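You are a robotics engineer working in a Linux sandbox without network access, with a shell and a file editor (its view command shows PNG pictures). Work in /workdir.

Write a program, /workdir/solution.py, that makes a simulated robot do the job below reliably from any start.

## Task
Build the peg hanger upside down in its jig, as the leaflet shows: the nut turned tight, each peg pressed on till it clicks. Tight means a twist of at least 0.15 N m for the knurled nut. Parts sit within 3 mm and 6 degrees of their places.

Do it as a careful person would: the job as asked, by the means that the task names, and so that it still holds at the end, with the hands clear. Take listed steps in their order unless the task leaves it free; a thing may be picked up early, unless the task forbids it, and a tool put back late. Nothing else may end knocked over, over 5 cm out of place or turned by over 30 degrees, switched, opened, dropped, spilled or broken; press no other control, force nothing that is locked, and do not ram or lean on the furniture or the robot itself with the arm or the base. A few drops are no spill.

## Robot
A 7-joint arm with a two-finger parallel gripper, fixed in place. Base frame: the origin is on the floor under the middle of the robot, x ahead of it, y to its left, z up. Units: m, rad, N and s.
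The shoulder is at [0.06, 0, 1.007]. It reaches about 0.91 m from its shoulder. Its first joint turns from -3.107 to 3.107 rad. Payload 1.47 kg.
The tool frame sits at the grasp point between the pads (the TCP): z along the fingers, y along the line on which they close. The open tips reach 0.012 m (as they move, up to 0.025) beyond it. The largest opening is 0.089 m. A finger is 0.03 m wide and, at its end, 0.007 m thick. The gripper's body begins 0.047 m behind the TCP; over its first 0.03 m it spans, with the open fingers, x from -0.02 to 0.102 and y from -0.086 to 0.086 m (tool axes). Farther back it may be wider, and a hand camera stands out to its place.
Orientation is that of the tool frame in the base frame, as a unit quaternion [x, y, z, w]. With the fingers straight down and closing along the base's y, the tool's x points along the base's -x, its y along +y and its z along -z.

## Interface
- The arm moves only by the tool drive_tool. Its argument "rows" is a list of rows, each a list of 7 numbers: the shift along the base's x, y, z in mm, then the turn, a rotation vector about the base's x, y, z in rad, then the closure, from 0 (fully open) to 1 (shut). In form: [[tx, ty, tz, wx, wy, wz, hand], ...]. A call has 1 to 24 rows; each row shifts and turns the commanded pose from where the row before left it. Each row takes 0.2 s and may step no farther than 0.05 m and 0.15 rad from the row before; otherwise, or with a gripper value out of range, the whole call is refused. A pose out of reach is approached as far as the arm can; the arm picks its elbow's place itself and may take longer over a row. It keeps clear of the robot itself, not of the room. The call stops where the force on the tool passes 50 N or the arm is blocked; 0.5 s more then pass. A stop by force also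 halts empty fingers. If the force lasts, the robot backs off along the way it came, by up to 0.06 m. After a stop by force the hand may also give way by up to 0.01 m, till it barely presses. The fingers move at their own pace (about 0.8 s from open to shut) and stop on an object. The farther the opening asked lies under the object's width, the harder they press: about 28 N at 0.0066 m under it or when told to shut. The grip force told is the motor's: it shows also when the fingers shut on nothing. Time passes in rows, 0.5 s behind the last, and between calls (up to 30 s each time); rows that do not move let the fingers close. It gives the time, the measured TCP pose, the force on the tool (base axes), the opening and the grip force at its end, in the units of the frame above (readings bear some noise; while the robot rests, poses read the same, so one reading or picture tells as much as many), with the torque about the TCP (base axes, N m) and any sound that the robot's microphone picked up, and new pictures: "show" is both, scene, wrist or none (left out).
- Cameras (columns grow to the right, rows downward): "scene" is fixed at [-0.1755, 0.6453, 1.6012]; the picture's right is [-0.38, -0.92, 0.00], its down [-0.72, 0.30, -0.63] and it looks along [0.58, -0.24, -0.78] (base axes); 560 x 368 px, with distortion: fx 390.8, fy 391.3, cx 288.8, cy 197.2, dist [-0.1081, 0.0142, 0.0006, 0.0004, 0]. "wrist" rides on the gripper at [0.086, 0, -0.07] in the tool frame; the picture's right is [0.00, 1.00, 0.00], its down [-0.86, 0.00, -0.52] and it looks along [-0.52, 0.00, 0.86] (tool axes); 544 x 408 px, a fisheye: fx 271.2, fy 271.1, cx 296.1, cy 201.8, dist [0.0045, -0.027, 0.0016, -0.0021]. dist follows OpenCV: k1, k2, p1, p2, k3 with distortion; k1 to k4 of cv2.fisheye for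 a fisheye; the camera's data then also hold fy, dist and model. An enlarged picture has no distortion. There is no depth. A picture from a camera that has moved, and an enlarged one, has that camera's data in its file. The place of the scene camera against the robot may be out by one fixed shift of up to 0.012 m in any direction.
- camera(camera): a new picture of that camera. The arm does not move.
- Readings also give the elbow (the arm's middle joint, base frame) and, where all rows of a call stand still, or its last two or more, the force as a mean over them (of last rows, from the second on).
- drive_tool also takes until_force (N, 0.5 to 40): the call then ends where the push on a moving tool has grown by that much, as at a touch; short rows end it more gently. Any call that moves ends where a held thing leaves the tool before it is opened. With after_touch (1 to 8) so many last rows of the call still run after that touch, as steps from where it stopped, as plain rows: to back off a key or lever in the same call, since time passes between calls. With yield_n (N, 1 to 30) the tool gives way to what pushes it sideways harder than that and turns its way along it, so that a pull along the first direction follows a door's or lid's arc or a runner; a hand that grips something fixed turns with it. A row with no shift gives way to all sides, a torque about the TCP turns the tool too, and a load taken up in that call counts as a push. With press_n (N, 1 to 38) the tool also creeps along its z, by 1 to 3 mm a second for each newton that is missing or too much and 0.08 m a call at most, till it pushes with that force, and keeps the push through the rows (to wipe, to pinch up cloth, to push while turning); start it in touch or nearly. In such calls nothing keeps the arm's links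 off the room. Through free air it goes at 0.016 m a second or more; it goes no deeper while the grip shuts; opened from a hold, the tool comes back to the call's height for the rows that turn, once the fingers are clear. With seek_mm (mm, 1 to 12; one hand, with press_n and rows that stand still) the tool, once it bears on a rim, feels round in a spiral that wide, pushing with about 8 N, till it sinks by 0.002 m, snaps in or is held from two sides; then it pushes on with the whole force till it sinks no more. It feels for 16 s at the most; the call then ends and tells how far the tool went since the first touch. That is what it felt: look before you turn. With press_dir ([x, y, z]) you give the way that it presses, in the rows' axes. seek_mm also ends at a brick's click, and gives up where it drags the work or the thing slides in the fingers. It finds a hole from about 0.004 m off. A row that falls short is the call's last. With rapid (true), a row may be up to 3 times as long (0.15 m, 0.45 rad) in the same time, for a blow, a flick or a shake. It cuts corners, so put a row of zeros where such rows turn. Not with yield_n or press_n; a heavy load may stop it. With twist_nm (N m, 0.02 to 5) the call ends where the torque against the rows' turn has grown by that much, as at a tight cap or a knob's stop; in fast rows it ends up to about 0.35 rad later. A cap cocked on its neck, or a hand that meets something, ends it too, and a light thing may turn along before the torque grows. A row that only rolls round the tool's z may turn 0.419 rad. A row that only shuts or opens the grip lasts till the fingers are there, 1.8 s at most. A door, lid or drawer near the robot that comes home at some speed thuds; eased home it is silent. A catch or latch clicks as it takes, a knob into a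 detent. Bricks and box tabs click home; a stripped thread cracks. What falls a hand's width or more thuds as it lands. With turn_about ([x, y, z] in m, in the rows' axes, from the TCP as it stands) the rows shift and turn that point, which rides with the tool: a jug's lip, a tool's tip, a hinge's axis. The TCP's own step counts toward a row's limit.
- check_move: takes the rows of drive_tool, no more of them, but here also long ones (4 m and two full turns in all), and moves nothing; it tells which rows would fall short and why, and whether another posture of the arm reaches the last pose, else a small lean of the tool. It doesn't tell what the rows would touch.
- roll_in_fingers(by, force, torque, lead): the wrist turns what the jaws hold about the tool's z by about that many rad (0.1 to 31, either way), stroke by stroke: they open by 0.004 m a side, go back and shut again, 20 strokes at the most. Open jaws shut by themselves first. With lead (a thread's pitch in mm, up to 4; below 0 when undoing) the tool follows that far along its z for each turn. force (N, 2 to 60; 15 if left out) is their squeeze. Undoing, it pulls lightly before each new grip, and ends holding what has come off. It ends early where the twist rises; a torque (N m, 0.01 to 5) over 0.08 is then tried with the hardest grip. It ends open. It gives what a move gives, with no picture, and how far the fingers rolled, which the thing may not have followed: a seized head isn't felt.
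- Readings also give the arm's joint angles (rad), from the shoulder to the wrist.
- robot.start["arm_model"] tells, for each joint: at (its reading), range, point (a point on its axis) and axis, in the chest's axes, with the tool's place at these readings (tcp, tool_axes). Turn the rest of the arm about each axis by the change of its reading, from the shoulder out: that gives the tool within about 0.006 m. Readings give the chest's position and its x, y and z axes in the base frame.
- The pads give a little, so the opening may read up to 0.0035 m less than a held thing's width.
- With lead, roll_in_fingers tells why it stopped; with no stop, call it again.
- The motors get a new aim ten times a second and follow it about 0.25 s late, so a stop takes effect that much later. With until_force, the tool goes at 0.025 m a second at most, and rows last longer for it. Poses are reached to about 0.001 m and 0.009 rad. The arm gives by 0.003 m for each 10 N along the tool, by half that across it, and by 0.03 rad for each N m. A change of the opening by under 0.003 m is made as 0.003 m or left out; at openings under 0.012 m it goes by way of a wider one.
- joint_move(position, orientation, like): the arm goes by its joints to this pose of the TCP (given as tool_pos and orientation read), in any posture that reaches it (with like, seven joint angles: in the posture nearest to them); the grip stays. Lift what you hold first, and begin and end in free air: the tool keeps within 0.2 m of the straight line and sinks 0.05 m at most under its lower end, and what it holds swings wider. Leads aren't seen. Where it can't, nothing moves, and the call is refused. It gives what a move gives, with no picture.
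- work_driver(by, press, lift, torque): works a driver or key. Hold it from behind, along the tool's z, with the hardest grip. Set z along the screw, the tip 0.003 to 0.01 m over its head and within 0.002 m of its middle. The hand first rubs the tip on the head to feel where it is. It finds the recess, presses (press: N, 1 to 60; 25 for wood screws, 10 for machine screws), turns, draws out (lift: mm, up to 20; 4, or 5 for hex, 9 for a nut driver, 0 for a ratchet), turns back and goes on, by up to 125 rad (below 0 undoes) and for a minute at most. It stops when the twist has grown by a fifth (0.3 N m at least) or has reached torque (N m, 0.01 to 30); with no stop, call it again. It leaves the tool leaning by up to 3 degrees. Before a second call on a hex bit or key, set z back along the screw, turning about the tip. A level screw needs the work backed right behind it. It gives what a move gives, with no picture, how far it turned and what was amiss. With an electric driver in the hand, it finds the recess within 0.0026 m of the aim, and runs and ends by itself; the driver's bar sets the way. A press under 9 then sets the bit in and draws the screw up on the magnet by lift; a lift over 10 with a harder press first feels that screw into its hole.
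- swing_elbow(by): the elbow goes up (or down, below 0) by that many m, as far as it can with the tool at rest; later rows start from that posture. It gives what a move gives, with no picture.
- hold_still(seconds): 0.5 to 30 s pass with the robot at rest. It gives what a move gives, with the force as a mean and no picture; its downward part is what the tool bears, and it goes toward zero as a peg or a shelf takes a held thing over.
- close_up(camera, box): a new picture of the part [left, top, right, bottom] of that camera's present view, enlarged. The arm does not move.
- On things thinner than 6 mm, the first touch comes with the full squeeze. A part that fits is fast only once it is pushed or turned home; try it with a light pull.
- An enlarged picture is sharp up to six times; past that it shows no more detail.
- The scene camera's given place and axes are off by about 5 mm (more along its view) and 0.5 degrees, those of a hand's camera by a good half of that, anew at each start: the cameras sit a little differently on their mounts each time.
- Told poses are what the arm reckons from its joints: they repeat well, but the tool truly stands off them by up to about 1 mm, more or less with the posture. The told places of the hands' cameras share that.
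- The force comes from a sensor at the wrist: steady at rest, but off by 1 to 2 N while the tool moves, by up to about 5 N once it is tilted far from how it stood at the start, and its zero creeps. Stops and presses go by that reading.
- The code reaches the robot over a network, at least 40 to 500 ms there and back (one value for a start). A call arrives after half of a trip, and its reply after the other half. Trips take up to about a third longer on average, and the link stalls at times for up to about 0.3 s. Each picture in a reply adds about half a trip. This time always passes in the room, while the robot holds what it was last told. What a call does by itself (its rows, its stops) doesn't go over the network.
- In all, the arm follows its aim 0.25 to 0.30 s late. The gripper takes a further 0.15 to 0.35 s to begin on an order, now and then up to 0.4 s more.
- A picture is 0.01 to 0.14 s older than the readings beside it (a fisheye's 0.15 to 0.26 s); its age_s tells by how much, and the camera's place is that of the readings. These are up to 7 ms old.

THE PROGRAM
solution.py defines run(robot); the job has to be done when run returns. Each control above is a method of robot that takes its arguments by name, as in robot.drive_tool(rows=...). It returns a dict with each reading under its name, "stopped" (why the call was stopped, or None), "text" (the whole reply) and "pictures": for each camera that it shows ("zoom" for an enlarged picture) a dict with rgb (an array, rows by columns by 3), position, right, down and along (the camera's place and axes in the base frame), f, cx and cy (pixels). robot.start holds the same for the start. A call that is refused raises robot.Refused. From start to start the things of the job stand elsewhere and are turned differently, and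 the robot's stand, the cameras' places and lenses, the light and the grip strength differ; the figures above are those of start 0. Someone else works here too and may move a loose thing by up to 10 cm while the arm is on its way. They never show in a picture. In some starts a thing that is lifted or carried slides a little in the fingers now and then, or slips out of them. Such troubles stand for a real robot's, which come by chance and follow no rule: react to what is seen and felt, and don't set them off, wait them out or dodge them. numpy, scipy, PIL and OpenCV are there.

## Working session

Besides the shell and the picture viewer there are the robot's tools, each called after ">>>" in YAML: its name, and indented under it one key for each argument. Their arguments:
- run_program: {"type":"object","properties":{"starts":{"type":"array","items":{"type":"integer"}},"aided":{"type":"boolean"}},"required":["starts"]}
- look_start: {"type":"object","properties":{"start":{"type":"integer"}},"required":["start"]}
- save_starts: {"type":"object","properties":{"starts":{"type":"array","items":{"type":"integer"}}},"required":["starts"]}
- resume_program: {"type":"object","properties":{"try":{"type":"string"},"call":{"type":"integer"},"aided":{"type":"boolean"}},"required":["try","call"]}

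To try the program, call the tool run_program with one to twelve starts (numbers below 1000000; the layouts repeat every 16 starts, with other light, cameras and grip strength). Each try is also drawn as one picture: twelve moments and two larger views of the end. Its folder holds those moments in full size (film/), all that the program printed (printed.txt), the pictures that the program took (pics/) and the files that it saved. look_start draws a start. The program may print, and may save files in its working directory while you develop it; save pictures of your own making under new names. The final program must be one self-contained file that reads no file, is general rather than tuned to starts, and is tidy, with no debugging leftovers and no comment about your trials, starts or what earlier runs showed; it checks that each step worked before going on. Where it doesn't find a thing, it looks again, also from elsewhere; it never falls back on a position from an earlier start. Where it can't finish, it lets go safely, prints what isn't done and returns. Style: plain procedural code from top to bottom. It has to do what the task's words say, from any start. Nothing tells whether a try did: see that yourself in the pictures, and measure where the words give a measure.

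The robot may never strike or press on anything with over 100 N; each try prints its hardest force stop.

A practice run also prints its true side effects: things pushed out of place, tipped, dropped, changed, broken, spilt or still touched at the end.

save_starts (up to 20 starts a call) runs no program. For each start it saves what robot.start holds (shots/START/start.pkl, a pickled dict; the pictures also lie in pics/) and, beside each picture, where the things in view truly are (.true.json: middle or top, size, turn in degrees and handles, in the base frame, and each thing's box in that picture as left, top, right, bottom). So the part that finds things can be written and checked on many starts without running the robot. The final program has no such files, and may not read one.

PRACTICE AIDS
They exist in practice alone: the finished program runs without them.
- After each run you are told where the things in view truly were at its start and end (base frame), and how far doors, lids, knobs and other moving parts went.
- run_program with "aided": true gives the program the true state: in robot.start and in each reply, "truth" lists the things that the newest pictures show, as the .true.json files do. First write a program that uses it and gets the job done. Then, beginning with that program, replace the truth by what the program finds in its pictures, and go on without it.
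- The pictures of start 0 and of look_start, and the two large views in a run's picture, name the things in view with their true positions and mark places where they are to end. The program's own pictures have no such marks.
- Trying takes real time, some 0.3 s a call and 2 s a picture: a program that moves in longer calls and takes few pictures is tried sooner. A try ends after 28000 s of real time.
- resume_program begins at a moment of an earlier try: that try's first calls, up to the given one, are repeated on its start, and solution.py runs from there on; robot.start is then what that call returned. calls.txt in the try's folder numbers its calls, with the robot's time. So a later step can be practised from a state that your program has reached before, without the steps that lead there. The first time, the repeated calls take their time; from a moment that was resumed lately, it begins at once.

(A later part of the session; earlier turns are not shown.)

View /workdir/pics/a.png

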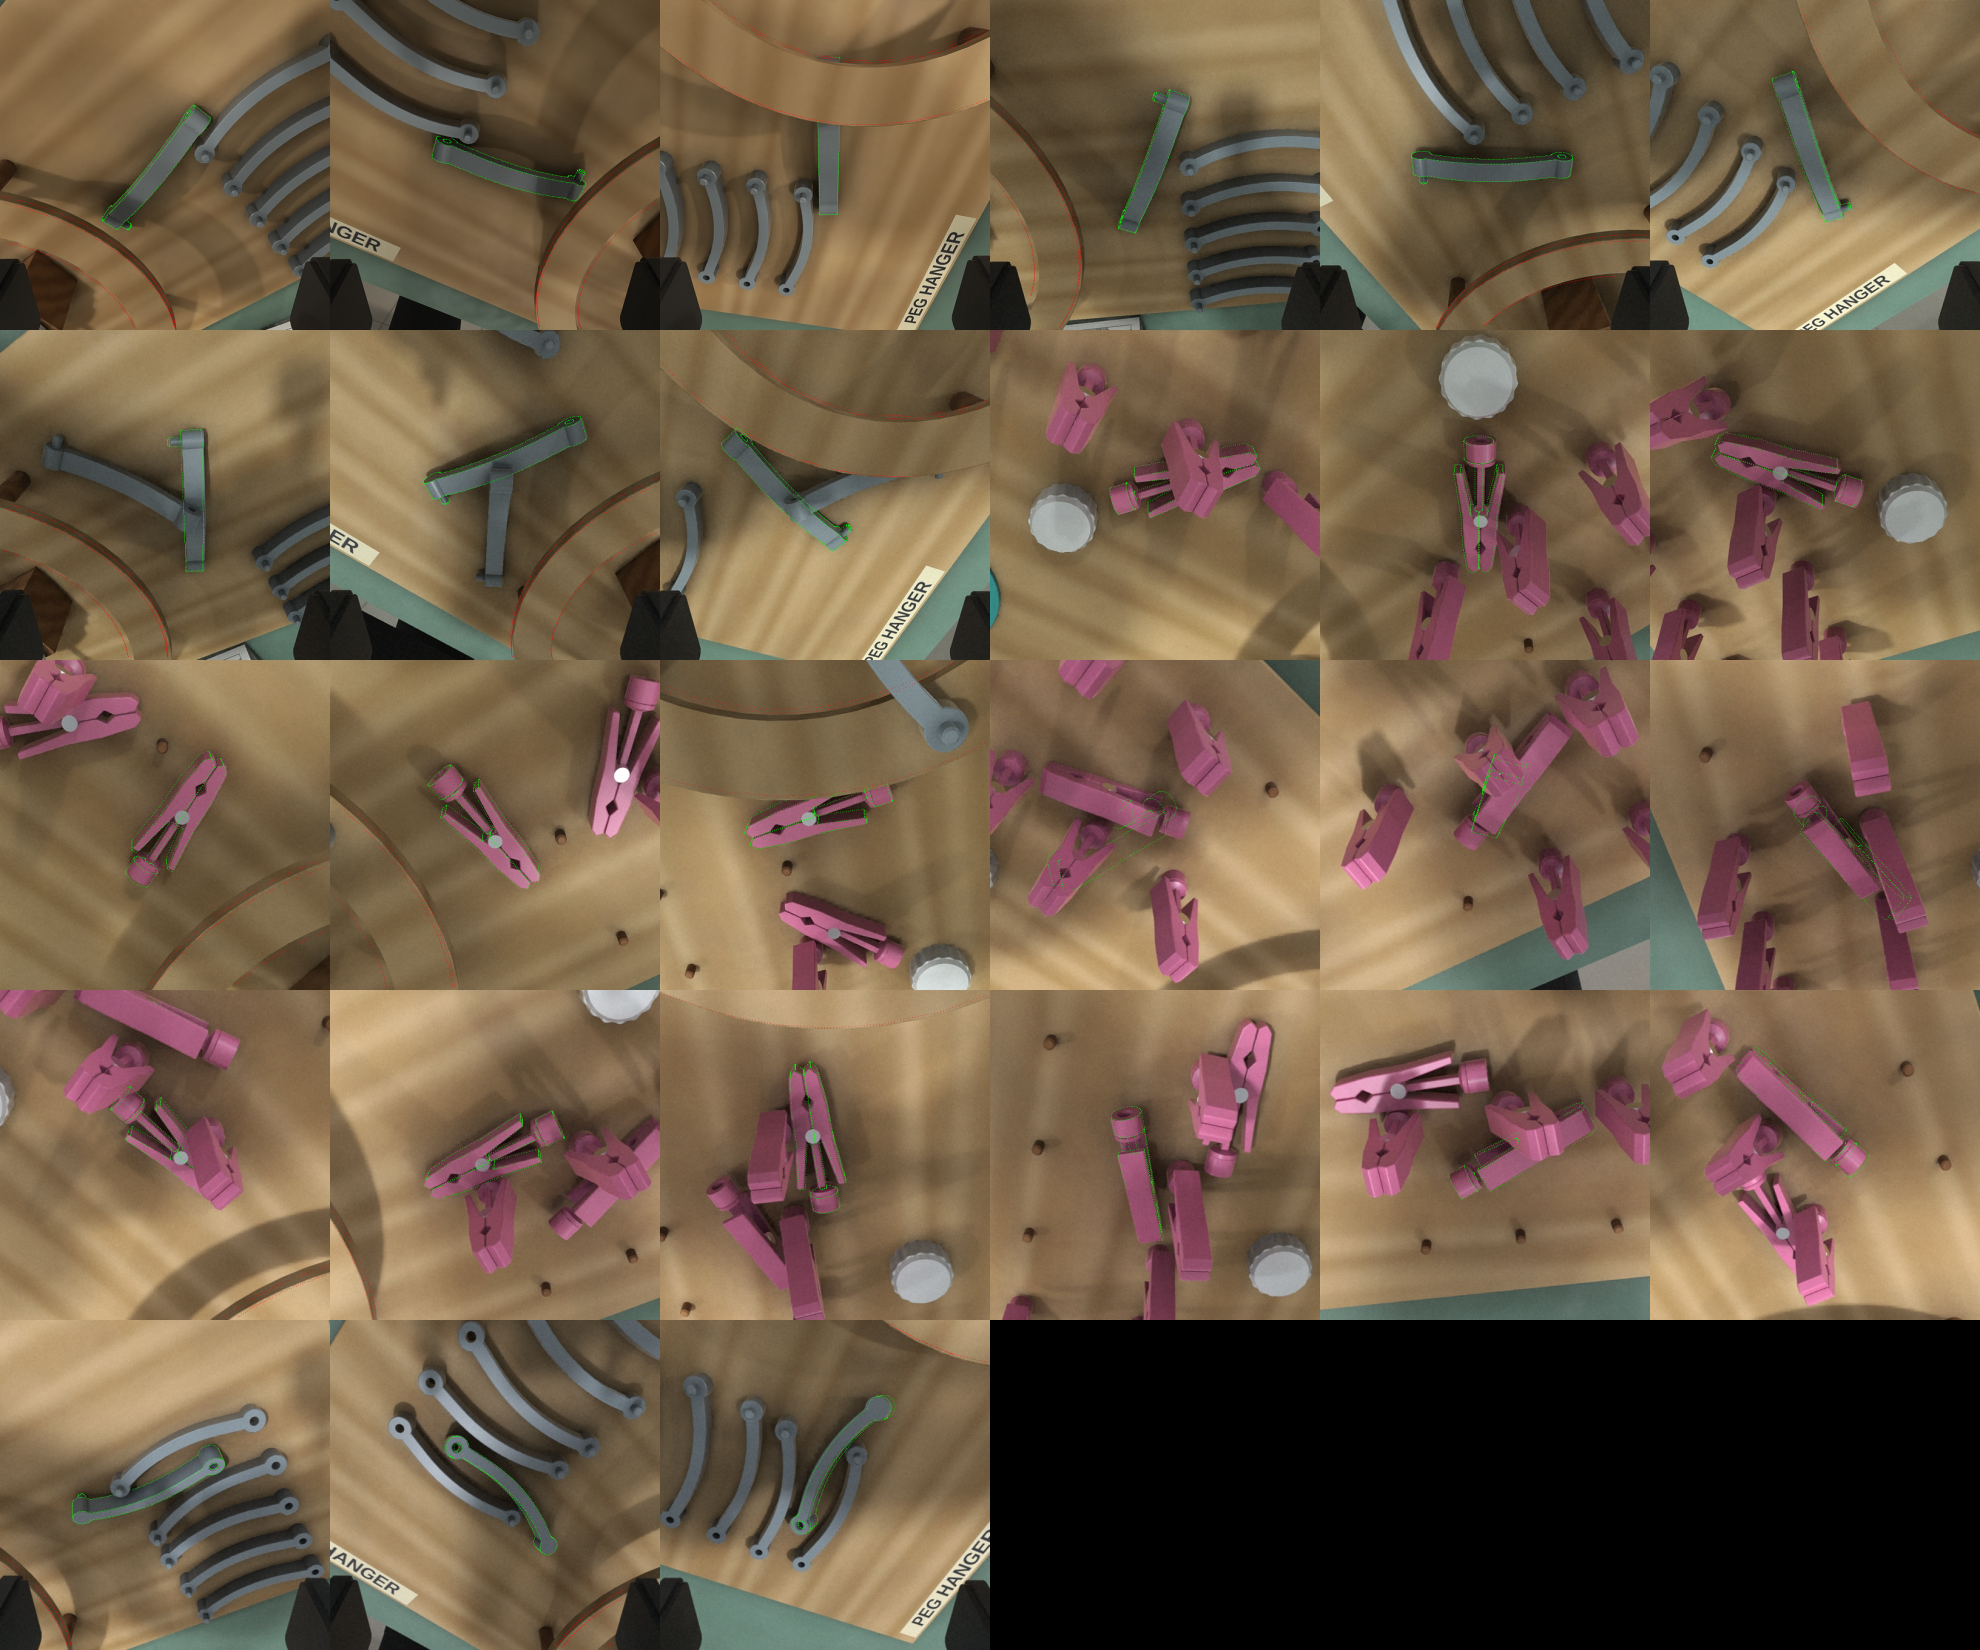

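```bash
cd /workdir; wc -l dev/*.py; cat dev/p1_geom.py dev/p0_dbg.py
```

```text
    33 dev/col.py
    34 dev/dims.py
    88 dev/fw.py
    43 dev/lib0.py
   104 dev/measure.py
    11 dev/mont.py
    24 dev/ortho.py
    51 dev/p0_dbg.py
   312 dev/p1_geom.py
   407 dev/p2_see.py
   132 dev/p3_move.py
   600 dev/p4_job.py
    21 dev/press.py
    52 dev/rv.py
    14 dev/sub.py
     8 dev/t_board.py
    13 dev/t_det.py
    17 dev/t_det2.py
    17 dev/t_fp.py
    13 dev/t_hold.py
    19 dev/t_look.py
    22 dev/t_plan.py
    18 dev/t_s.py
    20 dev/t_stray.py
  2073 total
"""Build the peg hanger upside down in its jig: hub, eight arms, clamp disc, nut, eight pegs.

Parts are found by colour and then measured by fitting their edges to enlarged wrist pictures.
Lengths are in mm, angles in rad, and a pose is a 4 x 4 matrix.
"""
import re
from itertools import product
from types import SimpleNamespace

import cv2
import numpy as np
from numpy.linalg import inv, norm
from scipy.optimize import least_squares
from scipy.spatial.transform import Rotation

# The robot.
SHOULDER = np.array([60.0, 0.0, 1007.0])
FULL_OPENING = 89.0
TIP = 25.0                      # nearly shut fingers end this far beyond the TCP
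LENS = np.array([86.0, 0.0, -70.0])
BEND = 0.28                     # how far the arm bends outward for each mm that it gives under a press
REST = (0, 0, 0, 0, 0, 0)       # a row that stands still
OPPONENTS = np.float32([[1 / 3, 1, 1], [1 / 3, 0, -2], [1 / 3, -1, 1]])     # from red, green and blue

# The kit. A part's origin lies under it; the hook's is on its flange and an arm's under its eye.
PARTS = {'hub': 1, 'arm': 8, 'disc': 1, 'nut': 1, 'peg': 8}
BOARD_SIZE = (730.0, 300.0, 18.0)
LEAFLET_FOOT = 180.0            # beyond the board's middle
LEAFLET_WIDTH = 460.0
FLANGE_HEIGHT = 58.0            # over the board
STEM_TOP = 45.0                 # over the flange
RING_RADII = (109.0, 138.0)
PIN_RADIUS = 26.0
HUB_FLOOR = 4.1
ARM_LENGTH = 99.1
ARM_HEIGHT = 13.5
ARM_SWEEP = np.radians(15.0)    # from a slot's direction to the line from eye to stud
THREAD_PITCH = 1.25
NUT_SEAT = 35.0                 # over the flange
NUT_TORQUE = 0.25               # N m

S = SimpleNamespace()           # what is known of the robot and the work


class Setback(Exception):
    """A step went wrong and may be tried again."""


class GiveUp(Exception):
    """The job cannot be finished."""


# ---------------------------------------------------------------- poses

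def pose(place=(0, 0, 0), turn=(0, 0, 0)):
    T = np.eye(4)
    T[:3, :3] = Rotation.from_rotvec(turn).as_matrix()
    T[:3, 3] = place
    return T


def level(place, yaw=0.0):
    return pose(place, (0, 0, yaw))


def apply(T, points):
    return np.asarray(points, float) @ T[:3, :3].T + T[:3, 3]


def offset(T):
    return np.r_[T[:3, 3], Rotation.from_matrix(T[:3, :3]).as_rotvec()]


def raised(T, by):
    return pose((0, 0, by)) @ T


def wrap(angle, period=2 * np.pi):
    return (angle + period / 2) % period - period / 2


def yaw_of(T):
    return np.arctan2(T[1, 0], T[0, 0])


def tilt_of(T):
    return np.arccos(np.clip(T[2, 2], -1, 1))


def along(angle):
    return np.array([np.cos(angle), np.sin(angle), 0.0])


def hand_pose(place, heading, lean=(0, 0, 0)):
    """The fingers point down and the camera's side faces `heading`; then the hand leans."""
    return pose(place, lean) @ level((0, 0, 0), heading) @ np.diag([1.0, -1, -1, 1])


def hand_angles(T):
    """The heading and the lean of a hand pose."""
    axis = np.cross((0, 0, -1), T[:3, 2])
    lean = axis / (norm(axis) + 1e-12) * np.arccos(np.clip(-T[2, 2], -1, 1))
    return yaw_of(pose(turn=-lean) @ T), lean


def bearing(place):
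    return np.arctan2(place[1] - SHOULDER[1], place[0] - SHOULDER[0])


def is_near(place, others, distance):
    """How many of some places lie within a distance of this one."""
    return sum(norm((place - other)[:2]) < distance for other in others)


def stretch(T):
    """How far the arm has to stretch, from shoulder to wrist, for a hand at T."""
    to_wrist = apply(T, (0, 0, -247)) - SHOULDER
    axial = to_wrist @ T[:3, 2]
    return np.hypot(axial, norm(to_wrist - axial * T[:3, 2]) - 76)


def within_reach(T):
    return stretch(T) < 632


# ---------------------------------------------------------------- shapes

def lathe(profile, at=(0, 0), sides=24):
    """Rings of a turned solid from its (radius, height) profile."""
    a = np.arange(sides) * 2 * np.pi / sides
    return np.array([np.c_[at[0] + r * np.cos(a), at[1] + r * np.sin(a), np.full(sides, z)]
                     for r, z in profile])


def stack(levels):
    """Rings of a solid with rectangular sections (x from, x to, y from, y to, z), lowest first."""
    return np.array([[(x1, y0, z), (x1, y1, z), (x0, y1, z), (x0, y0, z)]
                     for x0, x1, y0, y1, z in levels], float)


def inside(quads, normals, points):
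    """Which points lie within some solids, by the faces that a ray from each point crosses."""
    ray = np.array([0.137, 0.291, 0.947])
    depth = np.zeros(len(points))
    for quad, normal in zip(quads, normals):
        way = np.sign(round(normal @ ray, 6))
        sides = way * np.cross(np.roll(quad, -1, 0) - quad, ray)
        within = (points @ sides.T - (sides * quad).sum(1) <= 1e-9).all(1)
        depth += way * (within & (way * (quad[0] - points) @ normal > 0))
    return depth > 0.5


def shape(solids, spacing=1.0):
    """The faces of some solids, and points along the edges that lie on their outside."""
    faces, edges = [], []
    for V in solids:
        hollow = np.allclose(V[0], V[-1])
        if hollow:
            V = np.concatenate([V, V[1:2]])
        else:
            V = np.concatenate([[V[0] * 0 + V[0].mean(0)], V, [V[-1] * 0 + V[-1].mean(0)]])
        W = np.roll(V, -1, 1)
        q = np.stack([V[:-1], W[:-1], W[1:], V[1:]], 2)
        n = np.cross(q[:, :, 2] - q[:, :, 0], q[:, :, 3] - q[:, :, 1])
        n /= norm(n, axis=2, keepdims=True) + 1e-12
        faces.append((q[int(hollow):].reshape(-1, 4, 3), n[int(hollow):].reshape(-1, 3)))
        for edge in ((V[1:-1], W[1:-1], n[:-1], n[1:]), (V[:-1], V[1:], np.roll(n, 1, 1), n)):
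            edges.append([x.reshape(-1, 3) for x in edge])
    quads, normals = map(np.concatenate, zip(*faces))
    a, b, n1, n2 = map(np.concatenate, zip(*edges))
    length = norm(b - a, axis=1)
    count = np.maximum(1, np.round(length / spacing)).astype(int)
    count *= (length > 0.2) & ((n1 * n2).sum(1) < 0.9999)
    e = np.repeat(np.arange(len(a)), count)
    share = np.concatenate([(np.arange(c) + 0.5) / c for c in count if c])
    points = a[e] + share[:, None] * (b - a)[e]
    probes = np.vstack([points + 0.3 * n1[e] - 0.05 * n2[e], points + 0.3 * n2[e] - 0.05 * n1[e]])
    outer = ~inside(quads, normals, probes).reshape(2, -1).any(0)
    e = e[outer]
    return SimpleNamespace(quads=quads, normals=normals, points=points[outer], n1=n1[e], n2=n2[e],
                           tangents=(b - a)[e] / length[e, None])


def arm_line(x):
    """The middle of an arm's top at these distances along the line from eye to stud."""
    s = np.asarray(x, float) / ARM_LENGTH
    bow = s * (1 - s) * np.polyval([5.5, -4.4, 3.9, 38.7], 2 * s - 1)
    return np.stack([s * ARM_LENGTH, -bow, 0 * s + ARM_HEIGHT], -1)


def hook_solids():
    return [lathe([(20.1, -0.5), (20.1, 0)], sides=48),
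            stack([(-5, 5, -5, 5, -0.2), (-5, 5, -5, 5, 20.1), (-3.5, 3.5, -3.5, 3.5, 21.6)]),
            lathe([(4, 20), (4, 42.4), (3, 44.8)])]


def ring_solids():
    """The jig's ring, on which the arms' ends rest, in the hook's frame."""
    (inner, outer), top = RING_RADII, HUB_FLOOR
    return [lathe([(inner, top - 6), (outer, top - 6), (outer, top), (inner, top), (inner, top - 6)], sides=48)]


def hub_solids():
    boss = lathe([(1, 0.1), (13.05, 0.1), (13.05, 32.5), (1, 32.5), (1, 0.1)], sides=32)
    bore = boss[[0, 3, 4], :, :2]
    boss[[0, 3, 4], :, :2] = bore * 5.3 / np.abs(bore).max(2, keepdims=True)
    wall = []
    for z, gap, inner in ((1, 4.25, 34.4), (11.3, 4.25, 34.4), (13, 5.55, 34.9)):
        end = np.pi / 8 - np.arcsin(gap / 42.0)
        y = (inner * np.sin(np.pi / 8) - gap) / np.cos(np.pi / 8)
        wall.append([42.0 * along(a) + (0, 0, z) for a in np.linspace(-end, end, 7)]
                    + [(inner, y, z), (inner, -y, z)])
    solids = [lathe([(12, 0), (42.0, 0), (42.0, 3.45), (12, 3.45), (12, 0)], sides=64), boss]
    for a in np.arange(8) * np.pi / 4:
        solids.append(lathe([(2.75, 1), (2.75, 14), (1.9, 15.2)], PIN_RADIUS * along(a), 16))
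        solids.append(apply(level((0, 0, 0), a + np.pi / 8), wall))
    return solids


def arm_solids():
    x = np.linspace(4, ARM_LENGTH - 4, 24)
    side = np.cross((0, 0, 1), arm_line(x + 0.1) - arm_line(x - 0.1))
    side *= 4.0 / norm(side, axis=1, keepdims=True)
    top, drop = arm_line(x), (0, 0, ARM_HEIGHT)
    return [np.stack([top - side - drop, top + side - drop, top + side, top - side], 1),
            lathe([(2.9, 0), (7.5, 0), (7.5, 13.5), (2.9, 13.5), (2.9, 0)]),
            lathe([(7, 0), (7, 13.5), (2.8, 13.5), (2.8, 20.9), (1.95, 22)], (ARM_LENGTH, 0))]


def disc_solids():
    return [lathe([(13.25, 1.7), (42, 1.7), (42, 2.4), (17.5, 2.4), (17.5, 16.9), (13.25, 16.9),
                   (13.25, 1.7)], sides=48)]


def nut_solids():
    knurl = lathe([(16.5, 0), (16.5, 12.6)], sides=32)
    knurl[:, 1::2, :2] *= 0.955
    return [knurl, lathe([(15.7, 1), (15.7, 13.2), (14.1, 15.6)], sides=32)]


def peg_solids():
    jaw = stack([(x0, x1, -5.97, 5.97, z) for x0, x1, z in (
        (8.55, 11.4, 14.2), (4.05, 8.7, 35.7), (0.2, 8.7, 36.2), (0.2, 8.1, 52.5), (0.2, 6.0, 67.3),
        (3.25, 3.35, 70.15))])
    return [jaw, jaw * (-1, -1, 1), lathe([(6.85, 0), (6.85, 8.3), (1.75, 10.7), (1.75, 35.7)])]


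def finger_solids(opening):
    """A hull round the fingers and their links, in the tool's frame."""
    y = opening / 2
    tip = TIP + 1 - 13 * (opening / FULL_OPENING) ** 3
    solids = [stack([(-x, x, y - 0.8, y + out, -70), (-x, x, y - 0.8, y + out, tip - back)])
              for x, out, back in ((16.5, 8.5, 0), (16.5, 15, 11), (21, 30, 34))]
    return solids + [s * (-1, -1, 1) for s in solids] + [stack([(-20, 45, -70, 70, -90), (-20, 45, -70, 70, -45)])]


def circle(radius, z, count=12):
    return lathe([(radius, z)], sides=count)[0]


def grip(tips, width, usual=False):
    """The fingertips' pose in a part's frame and its width there. Only the usual grips serve for building."""
    return SimpleNamespace(tips=tips, width=width, opening=width + 16, usual=usual)


def grips_on(kind):
    if kind == 'arm':
        sections = [level(arm_line(x) / (1, 1, 2), np.arctan2(*(arm_line(x - 15) - arm_line(x + 15))[1::-1]))
                    for x in (38, 52, 68)]
        usual, widths = [hand_pose((38, -8.5, 2.5), yaw_of(sections[0]))], (9.0, 13.5)
    elif kind == 'peg':
        sections = [pose((0, 0, z), (0, np.pi / 2, 0)) for z in (50, 37, 62)]
        usual, widths = [hand_pose((0, 0, 36), heading) for heading in (0, np.pi)], (12.0, 19.0)
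    else:
        z, width = {'hub': (17.5, 26.0), 'disc': (5.0, 35.0), 'nut': (2.5, 32.5)}[kind]
        return [grip(hand_pose((0, 0, z), heading), width, True) for heading in np.arange(16) * np.pi / 8]
    return [grip(tips, widths[0], True) for tips in usual] + [
        grip(section @ pose(turn=(side * np.pi / 2, 0, 0)) @ hand_pose((0, 0, -4), heading), widths[side % 2])
        for section, side, heading in product(sections, range(4), (0, np.pi))]


def rests_of(kind):
    """The ways in which a part may be let go on level ground, the most nearly upright first."""
    if kind == 'peg':
        return [pose()] + [pose(turn=(0, np.pi / 2 + slope, 0)) @ level((0, 0, 0), side * np.pi / 2)
                           for side, slope in enumerate((0.086, 0.013) * 2)]
    rolls = sorted(np.arange(-62, 63) * 0.05, key=abs) if kind == 'arm' else [0]
    return [pose(turn=(roll, 0, 0)) for roll in rolls]


def make_kit():
    """Each part's shape, its colour, and points that show that colour (on) or do not (off)."""
    x = np.linspace(0, ARM_LENGTH, 12)
    beside = [arm_line(x) + (0, y, -5) for y in (-13, 13)]
    ends = [(-16, 0, 8), (ARM_LENGTH + 16, 0, 8)] * 2
    table = {
        'hook': (hook_solids(), 'grey', circle(14, 0), circle(27, 0), np.pi / 2),
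        'ring': (ring_solids(), 'wood', circle(np.mean(RING_RADII), HUB_FLOOR, 72), circle(150, 0), np.pi / 8),
        'hub': (hub_solids(), 'grey', np.vstack([circle(36, 8), circle(20, 8)]), circle(49, 6), np.pi / 2),
        'arm': (arm_solids(), 'grey', arm_line(x), np.vstack(beside + [ends]), 2 * np.pi),
        'disc': (disc_solids(), 'teal', circle(37, 2), circle(47, 2), np.pi / 8),
        'nut': (nut_solids(), 'grey', circle(11, 12), circle(23, 8), np.pi / 8),
        'peg': (peg_solids(), 'pink', np.vstack([circle(4, z, 4) for z in (4, 45, 56, 66)]),
                np.array([(0, 0, -14), (0, 0, 88)], float), np.pi)}
    kit = {}
    for kind, (solids, colour, on, off, period) in table.items():
        kit[kind] = shape(solids)
        vars(kit[kind]).update(colour=colour, on=on, off=off, period=period,
                               middle=(on.min(0) + on.max(0)) / 2)
    return kit


# ---- development aids
import os, time, pickle
SHORT = True
np.set_printoptions(precision=2, suppress=True, linewidth=200)
DBG = SimpleNamespace(n=0, k=0, t0=time.time(), views=[], calls=0, quiet=False)
def dbg(*a):
    if DBG.quiet:
        if DBG.quiet == 2: print(*[round(float(x), 2) if isinstance(x, (float, np.floating)) else x for x in a])
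        return
    with open('log.txt', 'a') as f:
        print(f'[{S.reply["time_s"]:6.1f}|v{DBG.n}]' if hasattr(S, 'reply') else '', *[round(float(x), 2) if isinstance(x, (float, np.floating)) else x for x in a], flush=True, file=f)
def dbg_reply(r):
    extra = r['text'].split('chest axes')[1].split('\n', 1)[1:]
    extra = [l for l in ''.join(extra).split('\n') if l and 'as much as was asked' not in l and 'stops so far' not in l]
    extra += [l for l in r['text'].split('\n') if l.startswith('heard') and l not in extra]
    if extra: dbg('  REPLY', extra, r['ft_force'])
    q = r['joint angles']
    with open('joints.txt', 'a') as f: print(r['time_s'], *q, *r['tool_pos'], r['elbow'][2], file=f)
def dbg_view(view):
    DBG.n += 1; view.n = DBG.n
    os.makedirs('dbg', exist_ok=True)
    meta = {k: getattr(view, k) for k in ('f', 'centre', 'camera', 'dist', 'tool', 'told', 'n')}
    meta.update(opening=S.opening, time=S.reply['time_s'], state={k: v for k, v in vars(S).items() if k not in ('robot', 'kit', 'reply')})
    pickle.dump(meta, open(f'dbg/v{DBG.n:03d}.pkl', 'wb'))
def dbg_fit(view, kind, guess, T, share, points, clear, gaps, others):
    if DBG.quiet or not hasattr(view, 'n'): return
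    with open('dbg/fits.pkl', 'ab') as f:
        pickle.dump(dict(n=view.n, kind=kind, guess=guess, T=T, share=share, uv=pixels(view, apply(T, points)).astype(np.float32), ok=(clear > .3) & (np.abs(gaps) < .35)), f)
def dbg_trouble():
    try: S.robot.camera(camera='wrist')
    except Exception as e: print(e)
def dbg_drop(kind, where):
    if S.tries: return
    rng = np.random.default_rng(int(S.reply['time_s'] * 1000))
    S.misses = []
    pick(kind)
    move(overhead(S.aim))
    side = -1 if kind == 'arm' else 1
    place = apply(S.board, (side * rng.uniform(*((110, 150) if where else (240, 290))), rng.uniform(*((-70, 70) if where else (-70, -50))), 0)); h = bearing(place) + rng.uniform(-1.5, 1.5)
    lean = rng.uniform(0, .3) * along(rng.uniform(0, 6.3)) + (kind == 'arm') * rng.choice([-1, 1]) * rng.uniform(.4, .8) * along(h)
    travel(overhead(hand_pose(place, h, lean)))
    S.held = None
    set_opening(50)
    move(raised(S.aim, 20))
    S.doubt = place
    dbg('DROPPED', kind, apply(inv(S.board), place))
def dbg_steps(steps):
    named = {s[0]: s for s in steps}
    return steps[:3] + [named[f'arm {k}'] for k in (1, 5, 3, 7)] + [('drop', dbg_drop, 'arm', 0), named['arm 2'], ('drop', dbg_drop, 'arm', 0), named['arm 6'], ('drop', dbg_drop, 'arm', 1), named['arm 4']]
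```

```bash
cd /workdir; cat dev/p2_see.py
```

```text
# ---------------------------------------------------------------- pictures

def camera_pose(picture):
    T = np.eye(4)
    T[:3] = np.c_[picture['right'], picture['down'], picture['along'], 1000 * picture['position']]
    return T


def view_of(picture):
    """A picture with its camera. `image` holds brightness, redness and pinkness, all logarithmic."""
    rgb = cv2.GaussianBlur(picture['rgb'].astype(np.float32), (0, 0), 0.9) + 12
    return SimpleNamespace(rgb=rgb, image=np.log(rgb) @ OPPONENTS, f=picture['f'], camera=camera_pose(picture),
                           centre=np.array([picture['cx'], picture['cy']]), dist=picture.get('dist', (0, 0)),
                           slopes=None)


def photograph(place, radius):
    """An enlarged wrist picture of all within `radius` of a place."""
    lens = S.robot.start['pictures']['wrist']
    x, y, z = apply(inv(S.tool @ S.mount @ S.lens), place)
    off = np.hypot(x, y) + 1e-9
    middle = np.array([x, y]) / off * np.arctan2(off, z) * lens['f'] + (lens['cx'], lens['cy'])
    half = max(lens['f'] * np.arctan(radius / np.hypot(off, z)), 40)
    size = np.array(lens['rgb'].shape[1::-1])
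    middle = np.clip(middle, 20, size - 20)
    box = np.r_[np.maximum(middle - half, 0), np.minimum(middle + half, size)]
    view = view_of(S.robot.close_up(camera='wrist', box=[int(v) for v in box])['pictures']['zoom'])
    view.tool, view.told = S.tool, inv(S.tool) @ view.camera
    view.camera = view.tool @ S.mount @ view.told
    view.fingers = (shape(finger_solids(S.opening), 50), view.tool)
    dbg_view(view)  #DBG
    return view


def pixels(view, points):
    C = apply(inv(view.camera), points)
    xy = C[..., :2] / np.maximum(C[..., 2:], 1)
    r2 = np.minimum((xy ** 2).sum(-1, keepdims=True), 4)
    return view.centre + view.f * xy * (1 + view.dist[0] * r2 + view.dist[1] * r2 ** 2)


def sample(image, uv, outside=0.0):
    flat = uv.reshape(-1, 2).astype(np.float32)
    rows = np.resize(flat, (len(flat) // 1000 + 1, 1000, 2))
    values = cv2.remap(image, rows, None, cv2.INTER_LINEAR, borderValue=outside)
    return values.reshape(-1, *image.shape[2:])[:len(flat)].reshape(uv.shape[:-1] + image.shape[2:])


def colour_mask(view, colour):
    """How much each pixel shows a colour, judged against the wood in the same picture."""
    bright, red, pink = cv2.GaussianBlur(view.image, (0, 0), 1).transpose(2, 0, 1)
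    wooden = (red > 0.22) & (red < 1.0) & (np.abs(pink + 0.15) < 0.2)
    wood = np.median(red[wooden]) if wooden.mean() > 0.03 else 0.55
    margin = {'wood': np.minimum(0.25 - np.abs(red - wood), 0.2 - np.abs(pink + 0.15)),
              'grey': np.minimum(np.minimum(wood - 0.3 - red, red + 0.6), 2 * (0.2 - np.abs(pink))),
              'teal': wood - 1.05 - red,
              'pink': pink - 0.3}[colour]
    return np.clip(0.5 + margin / 0.15, 0, 1).astype(np.float32)


# ---------------------------------------------------------------- fitting shapes to pictures

def hidden(model, T, eye, points):
    """Which points the model at T hides from the eye."""
    eye, points = apply(inv(T), eye), apply(inv(T), points)
    quads, rays = model.quads - eye, points - eye
    height = (model.normals * quads[:, 0]).sum(1)
    quads, normals, height = quads[height < 0], model.normals[height < 0], height[height < 0]
    hit = rays @ normals.T * (1 - 0.8 / norm(rays, axis=1))[:, None] < height
    for k in range(4):
        hit &= rays @ np.cross(quads[:, k], quads[:, (k + 1) % 4]).T <= 1e-9
    return hit.any(1)


def outline(view, model, T, others):
    """The model's edge points that the camera should see, and their directions in the picture."""
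    eye = view.camera[:3, 3]
    rays = model.points - apply(inv(T), eye)
    front1, front2 = (rays * model.n1).sum(1) < 0, (rays * model.n2).sum(1) < 0
    crease = (model.n1 * model.n2).sum(1) < 0.82
    uv = pixels(view, apply(T, model.points))
    framed = (uv > 4).all(1) & (uv < np.array(view.image.shape[1::-1]) - 5).all(1)
    k = np.flatnonzero(framed & ((front1 != front2) | (crease & front1)))
    for other, at in [view.fingers, (model, T), *others]:
        k = k[~hidden(other, at, eye, apply(T, model.points[k]))]
    way = pixels(view, apply(T, model.points[k] + 0.1 * model.tangents[k])) - uv[k]
    return model.points[k], way / (norm(way, axis=1, keepdims=True) + 1e-9)


def match_edges(view, T, points, way, reach):
    """Search `reach` mm across each edge. Gives the planes of sight through what was found
    (normals in the camera's frame), how far off that lay, and how clear it was."""
    world = apply(T, points)
    uv, across = pixels(view, world), way[:, ::-1] * (1, -1)
    scale = apply(inv(view.camera), world)[:, 2] / view.f
    span = max(3, round(reach / np.median(scale)))
    steps = np.arange(-span - 2, span + 2.1, 0.5)
    line = uv[:, None] + steps[:, None] * across[:, None]
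    line = np.clip(line, 2, np.array(view.image.shape[1::-1]) - 3)
    profile = sum(sample(view.rgb, line + t * way[:, None]) for t in (-2, 0, 2))
    profile = profile / profile.mean(1, keepdims=True) @ (OPPONENTS * (1, 1.5, 0.9))
    rise = norm(profile[:, 4:] - profile[:, :-4], axis=2)
    steps, mid = steps[3:-3], rise[:, 1:-1]
    merit = ((mid >= rise[:, :-2]) & (mid > rise[:, 2:])) * np.minimum(mid, 0.15) ** 0.7 \
        * (1 + 0.3 * np.minimum(mid, 1)) * np.exp(-0.5 * (steps / (0.6 * span)) ** 2)
    i, j = np.arange(len(uv)), merit.argmax(1)
    a, b, c = rise[i, j], rise[i, j + 1], rise[i, j + 2]
    shift = steps[j] + np.clip(0.25 * (a - c) / np.minimum(a - 2 * b + c, -1e-6), -0.5, 0.5)
    clear = np.clip((b - 0.02) / 0.08, 0, 1) * (merit.max(1) > 0)
    found = (uv + shift[:, None] * across - view.centre) / view.f
    return np.c_[across, -(across * found).sum(1)], shift * scale, clear


def snap(view, model, T, others, ranges, frame):
    """The pose that lies best on the picture's edges, on a grid of shifts and turns in a frame's axes."""
    if view.slopes is None:
        gx, gy = (cv2.Sobel(view.image, cv2.CV_32F, *d, scale=1 / 8) * np.float32((1, 1.5, 0.9))
                  for d in ((1, 0), (0, 1)))
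        view.slopes = [np.minimum(norm(gy * np.float32(np.cos(a)) - gx * np.float32(np.sin(a)), axis=2), 0.05)
                       for a in np.arange(8) * np.pi / 8]
    points, way = outline(view, model, T, others)
    if len(points) < 20:
        return T, -1.0
    thin = len(points) // 200 + 1
    points, way = apply(inv(frame) @ T, points[::thin]), way[::thin]
    lever = np.percentile(norm(points, axis=1), 80)
    spans = np.multiply(ranges, (1, 1, 1, lever, lever, lever))
    pitch = 0.7
    while np.prod(2 * np.ceil(spans / pitch) + 1) > 5000:
        pitch *= 1.1
    axes = [np.linspace(-r, r, 2 * int(n) + 1) for r, n in zip(ranges, np.ceil(spans / pitch))]
    grid = np.stack(np.meshgrid(*axes), -1).reshape(-1, 6)
    turns = Rotation.from_rotvec(grid[:, 3:]).as_matrix().transpose(0, 2, 1)
    blur = max(0.5, 0.5 * pitch * view.f / norm(apply(frame, points.mean(0)) - view.camera[:3, 3]))
    bins = np.round(np.arctan2(way[:, 1], way[:, 0]) / (np.pi / 8)).astype(int) % 8
    score = 0
    for b in set(bins):
        contrast = cv2.GaussianBlur(view.slopes[b] - 0.7 * view.slopes[(b + 4) % 8], (0, 0), blur)
        score += sample(contrast, pixels(view, apply(frame, points[bins == b] @ turns + grid[:, None, :3]))).sum(1)
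    best = grid[score.argmax()]
    return frame @ pose(best[:3], best[3:]) @ inv(frame) @ T, score.max() / len(points)


def refine(views, kind, T, guess, give, others, frame, reach):
    """Move a pose onto the edges that lie within `reach` mm of it in some pictures."""
    stiffness = np.diag(1 / np.square(give))
    for step, reach in enumerate(np.maximum(reach * np.array([1, 0.75, 0.62, 0.5, 0.35, 0.25, 0.2]), 0.6)):
        if step in (0, 3):
            outlines = [outline(view, S.kit[kind], T, others) for view in views]
        hold, pull = stiffness, -stiffness @ offset(inv(frame) @ T @ inv(guess) @ frame)
        shares = []
        for view, (points, way) in zip(views, outlines):
            if len(points) < 20:
                continue
            planes, gaps, clear = match_edges(view, T, points, way, reach)
            grain = max(0.25, norm(middle_of(kind, T) - view.camera[:3, 3]) / view.f)
            weights = clear / (1 + (gaps / max(0.35 * reach, grain)) ** 2) * 40 / len(points) / grain ** 2
            normals = planes @ (inv(view.camera) @ frame)[:3, :3]
            J = np.c_[normals, np.cross(apply(inv(frame) @ T, points), normals)]
            hold, pull = hold + J.T * weights @ J, pull + J.T @ (weights * gaps)
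            shares.append(np.mean(np.minimum(2 * clear, 1) * (np.abs(gaps) < 1.2 * grain)))
        d = np.linalg.solve(hold, pull)
        T = frame @ pose(d[:3], d[3:]) @ inv(frame) @ T
    if len(views) == 1 and shares: dbg_fit(view, kind, guess, T, shares[0], points, clear, gaps, others)  #DBG
    return T, sum(shares) / max(len(shares), min(len(views), 2))


def fit(view, kind, guess, give, others=(), search=None, frame=None):
    """Fit a part to a picture. `give` says how far it may lie off the guess along and about the axes of
    `frame`, or its own. Gives the pose and the share of its visible edges that the picture bears out."""
    frame = guess @ pose(S.kit[kind].middle) if frame is None else frame
    T = guess if search is None else snap(view, S.kit[kind], guess, others, search, frame)[0]
    return refine([view], kind, T, guess, give, others, frame, 1.6)


def colour_score(view, mask, model, poses):
    """How well a colour mask agrees with a part at each of these poses, from -1 to 1."""
    on, off = (sample(mask, pixels(view, p @ poses[:, :3, :3].transpose(0, 2, 1) + poses[:, None, :3, 3]),
                      outside).mean(1) for p, outside in ((model.on, 0.0), (model.off, 0.5)))
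    return on - (0.25 if model.colour == 'pink' else 1) * off


def patch(centre, radius):
    """A level grid of places round a centre."""
    axis = np.arange(-radius, radius + 1, 2.0)
    return np.stack(np.meshgrid(axis, axis, [0]), -1).reshape(-1, 3) + centre


def candidates(view, kind, places):
    """Poses at which the colours suggest a part that stands over one of the places."""
    model = S.kit[kind]
    mask = colour_mask(view, model.colour)
    poses = []
    for yaw in np.arange(0, 2 * np.pi, 0.07) if kind == 'arm' else [0.0]:
        T = level((0, 0, 0), yaw) @ pose(-model.middle * (1, 1, 0))
        keep = places
        for point in model.on[[0, -1, len(model.on) // 2]]:
            keep = keep[sample(mask, pixels(view, keep + apply(T, point))) > 0.3]
        poses.append(np.tile(T, (len(keep), 1, 1)))
        poses[-1][:, :3, 3] += keep
    poses = np.concatenate(poses)
    batches = np.array_split(poses, len(poses) // 20000 + 1)
    scores = np.concatenate([colour_score(view, mask, model, batch) for batch in batches])
    middles = poses[:, :3, :3] @ model.middle + poses[:, :3, 3]
    found = []
    while scores.max(initial=0) > 0.55 and len(found) < 16:
        near = norm(middles - middles[scores.argmax()], axis=1) < 16
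        ties = np.flatnonzero(near & (scores > scores.max() - 0.02))
        found.append(poses[ties[norm(middles[ties] - middles[ties].mean(0), axis=1).argmin()]])
        scores[near] = 0
    return found


def standing_fit(view, kind, guess, others=()):
    """Fit a part that stands upright within 6 mm of the guess, from several starting poses."""
    model = S.kit[kind]
    if kind == 'arm':
        ranges, nudges = (2, 6, 0, 0, 0, 0.13), [pose((x, 0, 0)) for x in (-4, 0, 4)]
    elif kind == 'disc':
        ranges, nudges = (6, 6, 0, 0, 0, 0), [pose()]
    else:
        ranges, nudges = (6, 6, 0, 0, 0, 0.16), [level((0, 0, 0), a) for a in np.arange(0, model.period, 0.32)]
    starts = [snap(view, model, guess @ nudge, others, ranges, guess @ pose(model.middle)) for nudge in nudges]
    T, share = surest(fit(view, kind, start, (3, 3, 0.3, 0.002, 0.002, ranges[5] + 1e-3), others)
                      for start, _ in sorted(starts, key=lambda result: -result[1])[:3])
    return squared_up(view, kind, T), share


def surest(results):
    return max(results, key=lambda result: result[1])


def squared_up(view, kind, T):
    """A hub looks alike every eighth of a turn but for its bore: take the turn that suits the bore."""
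    if kind != 'hub':
        return T
    return max((T, T @ level((0, 0, 0), np.pi / 4)), key=lambda U: bore_match(view, U))


def bore_match(view, T):
    """How well the rim of a hub's square bore shows in a picture."""
    points, way = outline(view, S.kit['hub'], T, ())
    rim = (np.abs(points[:, :2]).max(1) < 6) & (points[:, 2] > 32)
    if not rim.any():
        return 0.0
    _, gaps, clear = match_edges(view, T, points[rim], way[rim], 0.6)
    return np.mean(clear * np.exp(-(gaps / 0.4) ** 2))


def shows_colour(view, kind, T):
    return colour_score(view, colour_mask(view, S.kit[kind].colour), S.kit[kind], T[None])[0]


def behind_work(view, place):
    """Whether the camera sees a place past something that is already built."""
    eye = view.camera[:3, 3]
    sight = (place - eye) / norm(place - eye)
    return any(norm(np.cross(apply(T, S.kit[kind].on) - eye, sight), axis=1).min() < 14 for kind, T in S.built)


def ground(places):
    """The height of the board, or of the table beside it, under some places."""
    on_board = (np.abs(apply(inv(S.board), places)[..., :2]) < np.array(BOARD_SIZE[:2]) / 2).all(-1)
    return S.board[2, 3] - BOARD_SIZE[2] * ~on_board


def off_leaflet(places):
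    u, v, _ = apply(inv(S.board), places).T
    return (v < LEAFLET_FOOT) | (np.abs(u) > LEAFLET_WIDTH / 2)


def detect(view, kind, centre, radius):
    """The loose parts of a kind that stand on the board or the table within `radius` of a centre."""
    places = patch(centre, radius)
    places[:, 2] = ground(places)
    guesses = candidates(view, kind, places[off_leaflet(places)])
    fits = [standing_fit(view, kind, guess) for guess in guesses if not behind_work(view, middle_of(kind, guess))]
    found, taken = [], np.full((1, 3), np.inf)
    for T, share in sorted(fits, key=lambda result: -result[1]):
        body = apply(T, S.kit[kind].on)
        apart = norm(body[:, None] - taken, axis=2).min() > 8
        dbg('      cand', kind, middle_of(kind, T), np.degrees(yaw_of(T)), share, shows_colour(view, kind, T))  #DBG
        if apart and share > 0.55 and share + shows_colour(view, kind, T) > 1.42:
            found.append(T)
            taken = np.vstack([taken, body])
    return found


def things_near(place, distance):
    """The shapes and poses of the known things that reach to within a distance of a place."""
    return [(S.kit[kind], T) for kind, T in S.built + S.loose if is_near(place, apply(T, S.kit[kind].on), distance)]


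def covered(view, margin):
    """The pixels within `margin` of the fingers or of a known part."""
    cover = np.zeros(view.image.shape[:2], np.uint8)
    for model, T in [view.fingers] + [(S.kit[kind], T) for kind, T in S.built + S.loose]:
        for quad in pixels(view, apply(T, model.quads)):
            cv2.fillConvexPoly(cover, quad.round().astype(np.int32), 1)
    return cv2.distanceTransform(1 - cover, cv2.DIST_L2, 3) <= margin


def stray_spots(view, kind):
    """Places on and round the board that show a kind's colour where no known part explains it."""
    eye = view.camera[:3, 3]
    scale = (eye[2] - S.board[2, 3]) / view.f
    mask = (colour_mask(view, S.kit[kind].colour) > 0.5) & ~covered(view, 5 / scale)
    mask = cv2.morphologyEx(mask.astype(np.uint8), cv2.MORPH_OPEN, np.ones((5, 5), np.uint8))
    _, _, stats, centres = cv2.connectedComponentsWithStats(mask)
    rays = np.c_[(centres - view.centre) / view.f, np.ones(len(centres))] @ view.camera[:3, :3].T
    places = eye + rays * (S.board[2, 3] + 25 - eye[2]) / rays[:, 2:]
    area = stats[:, cv2.CC_STAT_AREA] * scale ** 2
    u, v, _ = apply(inv(S.board), places).T
    likely = (area > 200) & (area < 12000) & (np.abs(u) < 460) & (v > -190) & (v < 250) & off_leaflet(places)
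    dbg('      spots', [(*apply(inv(S.board), a)[:2].round().tolist(), round(c)) for a, c in zip(places[likely], area[likely])])  #DBG
    return places[likely]


def colour_gaps(views, colour, places):
    """How far places lie off a colour, summed over some pictures. What known parts hide is half believed."""
    gaps = np.clip(ground(places) - places[..., 2] - 1, 0, 10)
    for view in views:
        scale = norm(places.reshape(-1, 3).mean(0) - view.camera[:3, 3]) / view.f
        blank = (colour_mask(view, colour) < 0.5).astype(np.uint8)
        gap = np.minimum(scale * cv2.distanceTransform(blank, cv2.DIST_L2, 3), 6)
        gaps += sample(np.where(covered(view, 2 / scale), np.float32(1), gap), pixels(view, places), 2.0)
    return gaps


def stray_guesses(views, kind, centre):
    """Unlike poses at which a part keeps within its colour in all pictures and fills it, best first.
    They are found by letting random poses climb."""
    random, model = np.random.default_rng(0), S.kit[kind]
    corner, cell, size = np.r_[centre[:2] - 100, S.board[2, 3] - 24], 2, np.array([101, 101, 80])
    voxels = corner + cell * np.indices(size).transpose(1, 2, 3, 0)
    gaps = colour_gaps(views, model.colour, voxels)
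    core = voxels[gaps == 0]
    if len(core) < 30:
        return []
    targets = random.choice(core, 36)
    sights = targets - np.resize([view.camera[:3, 3] for view in views], targets.shape)
    across = np.linalg.svd(sights[:, None])[2][:, 1:].reshape(-1, 3)            # two normals to each line of sight
    points = model.points[::len(model.points) // 50]
    pivot = points[norm(points - points.mean(0), axis=1).argmin()]

    def misfit(poses):
        world = (points - pivot) @ Rotation.from_quat(poses[:, 3:]).as_matrix().transpose(0, 2, 1) + poses[:, None, :3]
        cells = np.clip(np.round((world - corner) / cell).astype(int), 0, size - 1)
        off = np.square(world @ across.T - (across * targets.repeat(2, 0)).sum(1))
        unfilled = np.sqrt((off[..., ::2] + off[..., 1::2]).min(1))
        return gaps[tuple(cells.T)].mean(0) + 0.5 * np.clip(unfilled - 4, 0, 15).mean(1)

    poses = np.c_[random.choice(core, 30000), Rotation.random(30000, random).as_quat()]
    poses = poses[np.concatenate([misfit(batch) for batch in np.split(poses, 60)]).argsort()[:400]]
    cost = misfit(poses)
    for spread in np.geomspace(1, 0.15, 200):
        moved = poses + spread * random.normal(0, (3, 3, 3, 0.12, 0.12, 0.12, 0.12), poses.shape)
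        new_cost = misfit(moved)
        poses, cost = np.where((new_cost < cost)[:, None], moved, poses), np.minimum(new_cost, cost)
    guesses, bodies = [], np.full((1, *points.shape), np.inf)
    for found in poses[cost.argsort()]:
        T = pose(found[:3], Rotation.from_quat(found[3:]).as_rotvec()) @ pose(-pivot)
        if norm(bodies - apply(T, points), axis=2).mean(1).min() > 3:
            guesses.append(T)
            bodies = np.vstack([bodies, [apply(T, points)]])
    DBG.last = (guesses, cost[cost.argsort()])  #DBG
    return guesses


def stray_pose(views, kind, centre):
    """The pose of a part that lies anyhow near a centre, from pictures of several sides, and its share."""
    def settle(T, reach):
        return refine(views, kind, T, T, (8, 8, 8, 0.5, 0.5, 0.5), others, T @ pose(S.kit[kind].middle), reach)

    others = things_near(centre, 110)
    fits = [settle(settle(T, 3)[0], 1.6) for T in stray_guesses(views, kind, centre)[:30]]
    DBG.fits = fits  #DBG
    return surest([(None, 0.0)] + fits)


def middle_of(kind, T):
    return apply(T, S.kit[kind].middle)


def board_in_scene(picture):
    """The level pose of the wooden board's middle, from the scene camera."""
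    view = view_of(picture)
    wood = 2 * colour_mask(view, 'wood') - 1
    cell = 10
    axis = np.arange(-1200, 1201, cell)
    x, y = np.meshgrid(*[np.arange(-480, 481, cell)] * 2)
    ground = np.stack(np.meshgrid(axis, axis), -1)
    near = norm(ground - SHOULDER[:2], axis=2) < 850
    best = (-np.inf, None)
    for z in SHOULDER[2] - np.arange(150, 400, 25):
        chart = sample(wood, pixels(view, np.dstack([ground, np.full(near.shape, z)])))
        for yaw in np.arange(0, np.pi, 0.05):
            out = np.maximum(np.abs(x * np.cos(yaw) + y * np.sin(yaw)) - BOARD_SIZE[0] / 2,
                             np.abs(y * np.cos(yaw) - x * np.sin(yaw)) - BOARD_SIZE[1] / 2)
            edge, beyond = (out < 0) & (out > -30), (out > 10) & (out < 50)
            kernel = edge / edge.sum() - beyond / beyond.sum()
            score = np.where(near, cv2.filter2D(chart, -1, kernel, borderType=cv2.BORDER_CONSTANT), -1)
            if score.max() > best[0]:
                best = (score.max(), level((*ground.reshape(-1, 2)[score.argmax()], z), yaw))
    return best[1]
```

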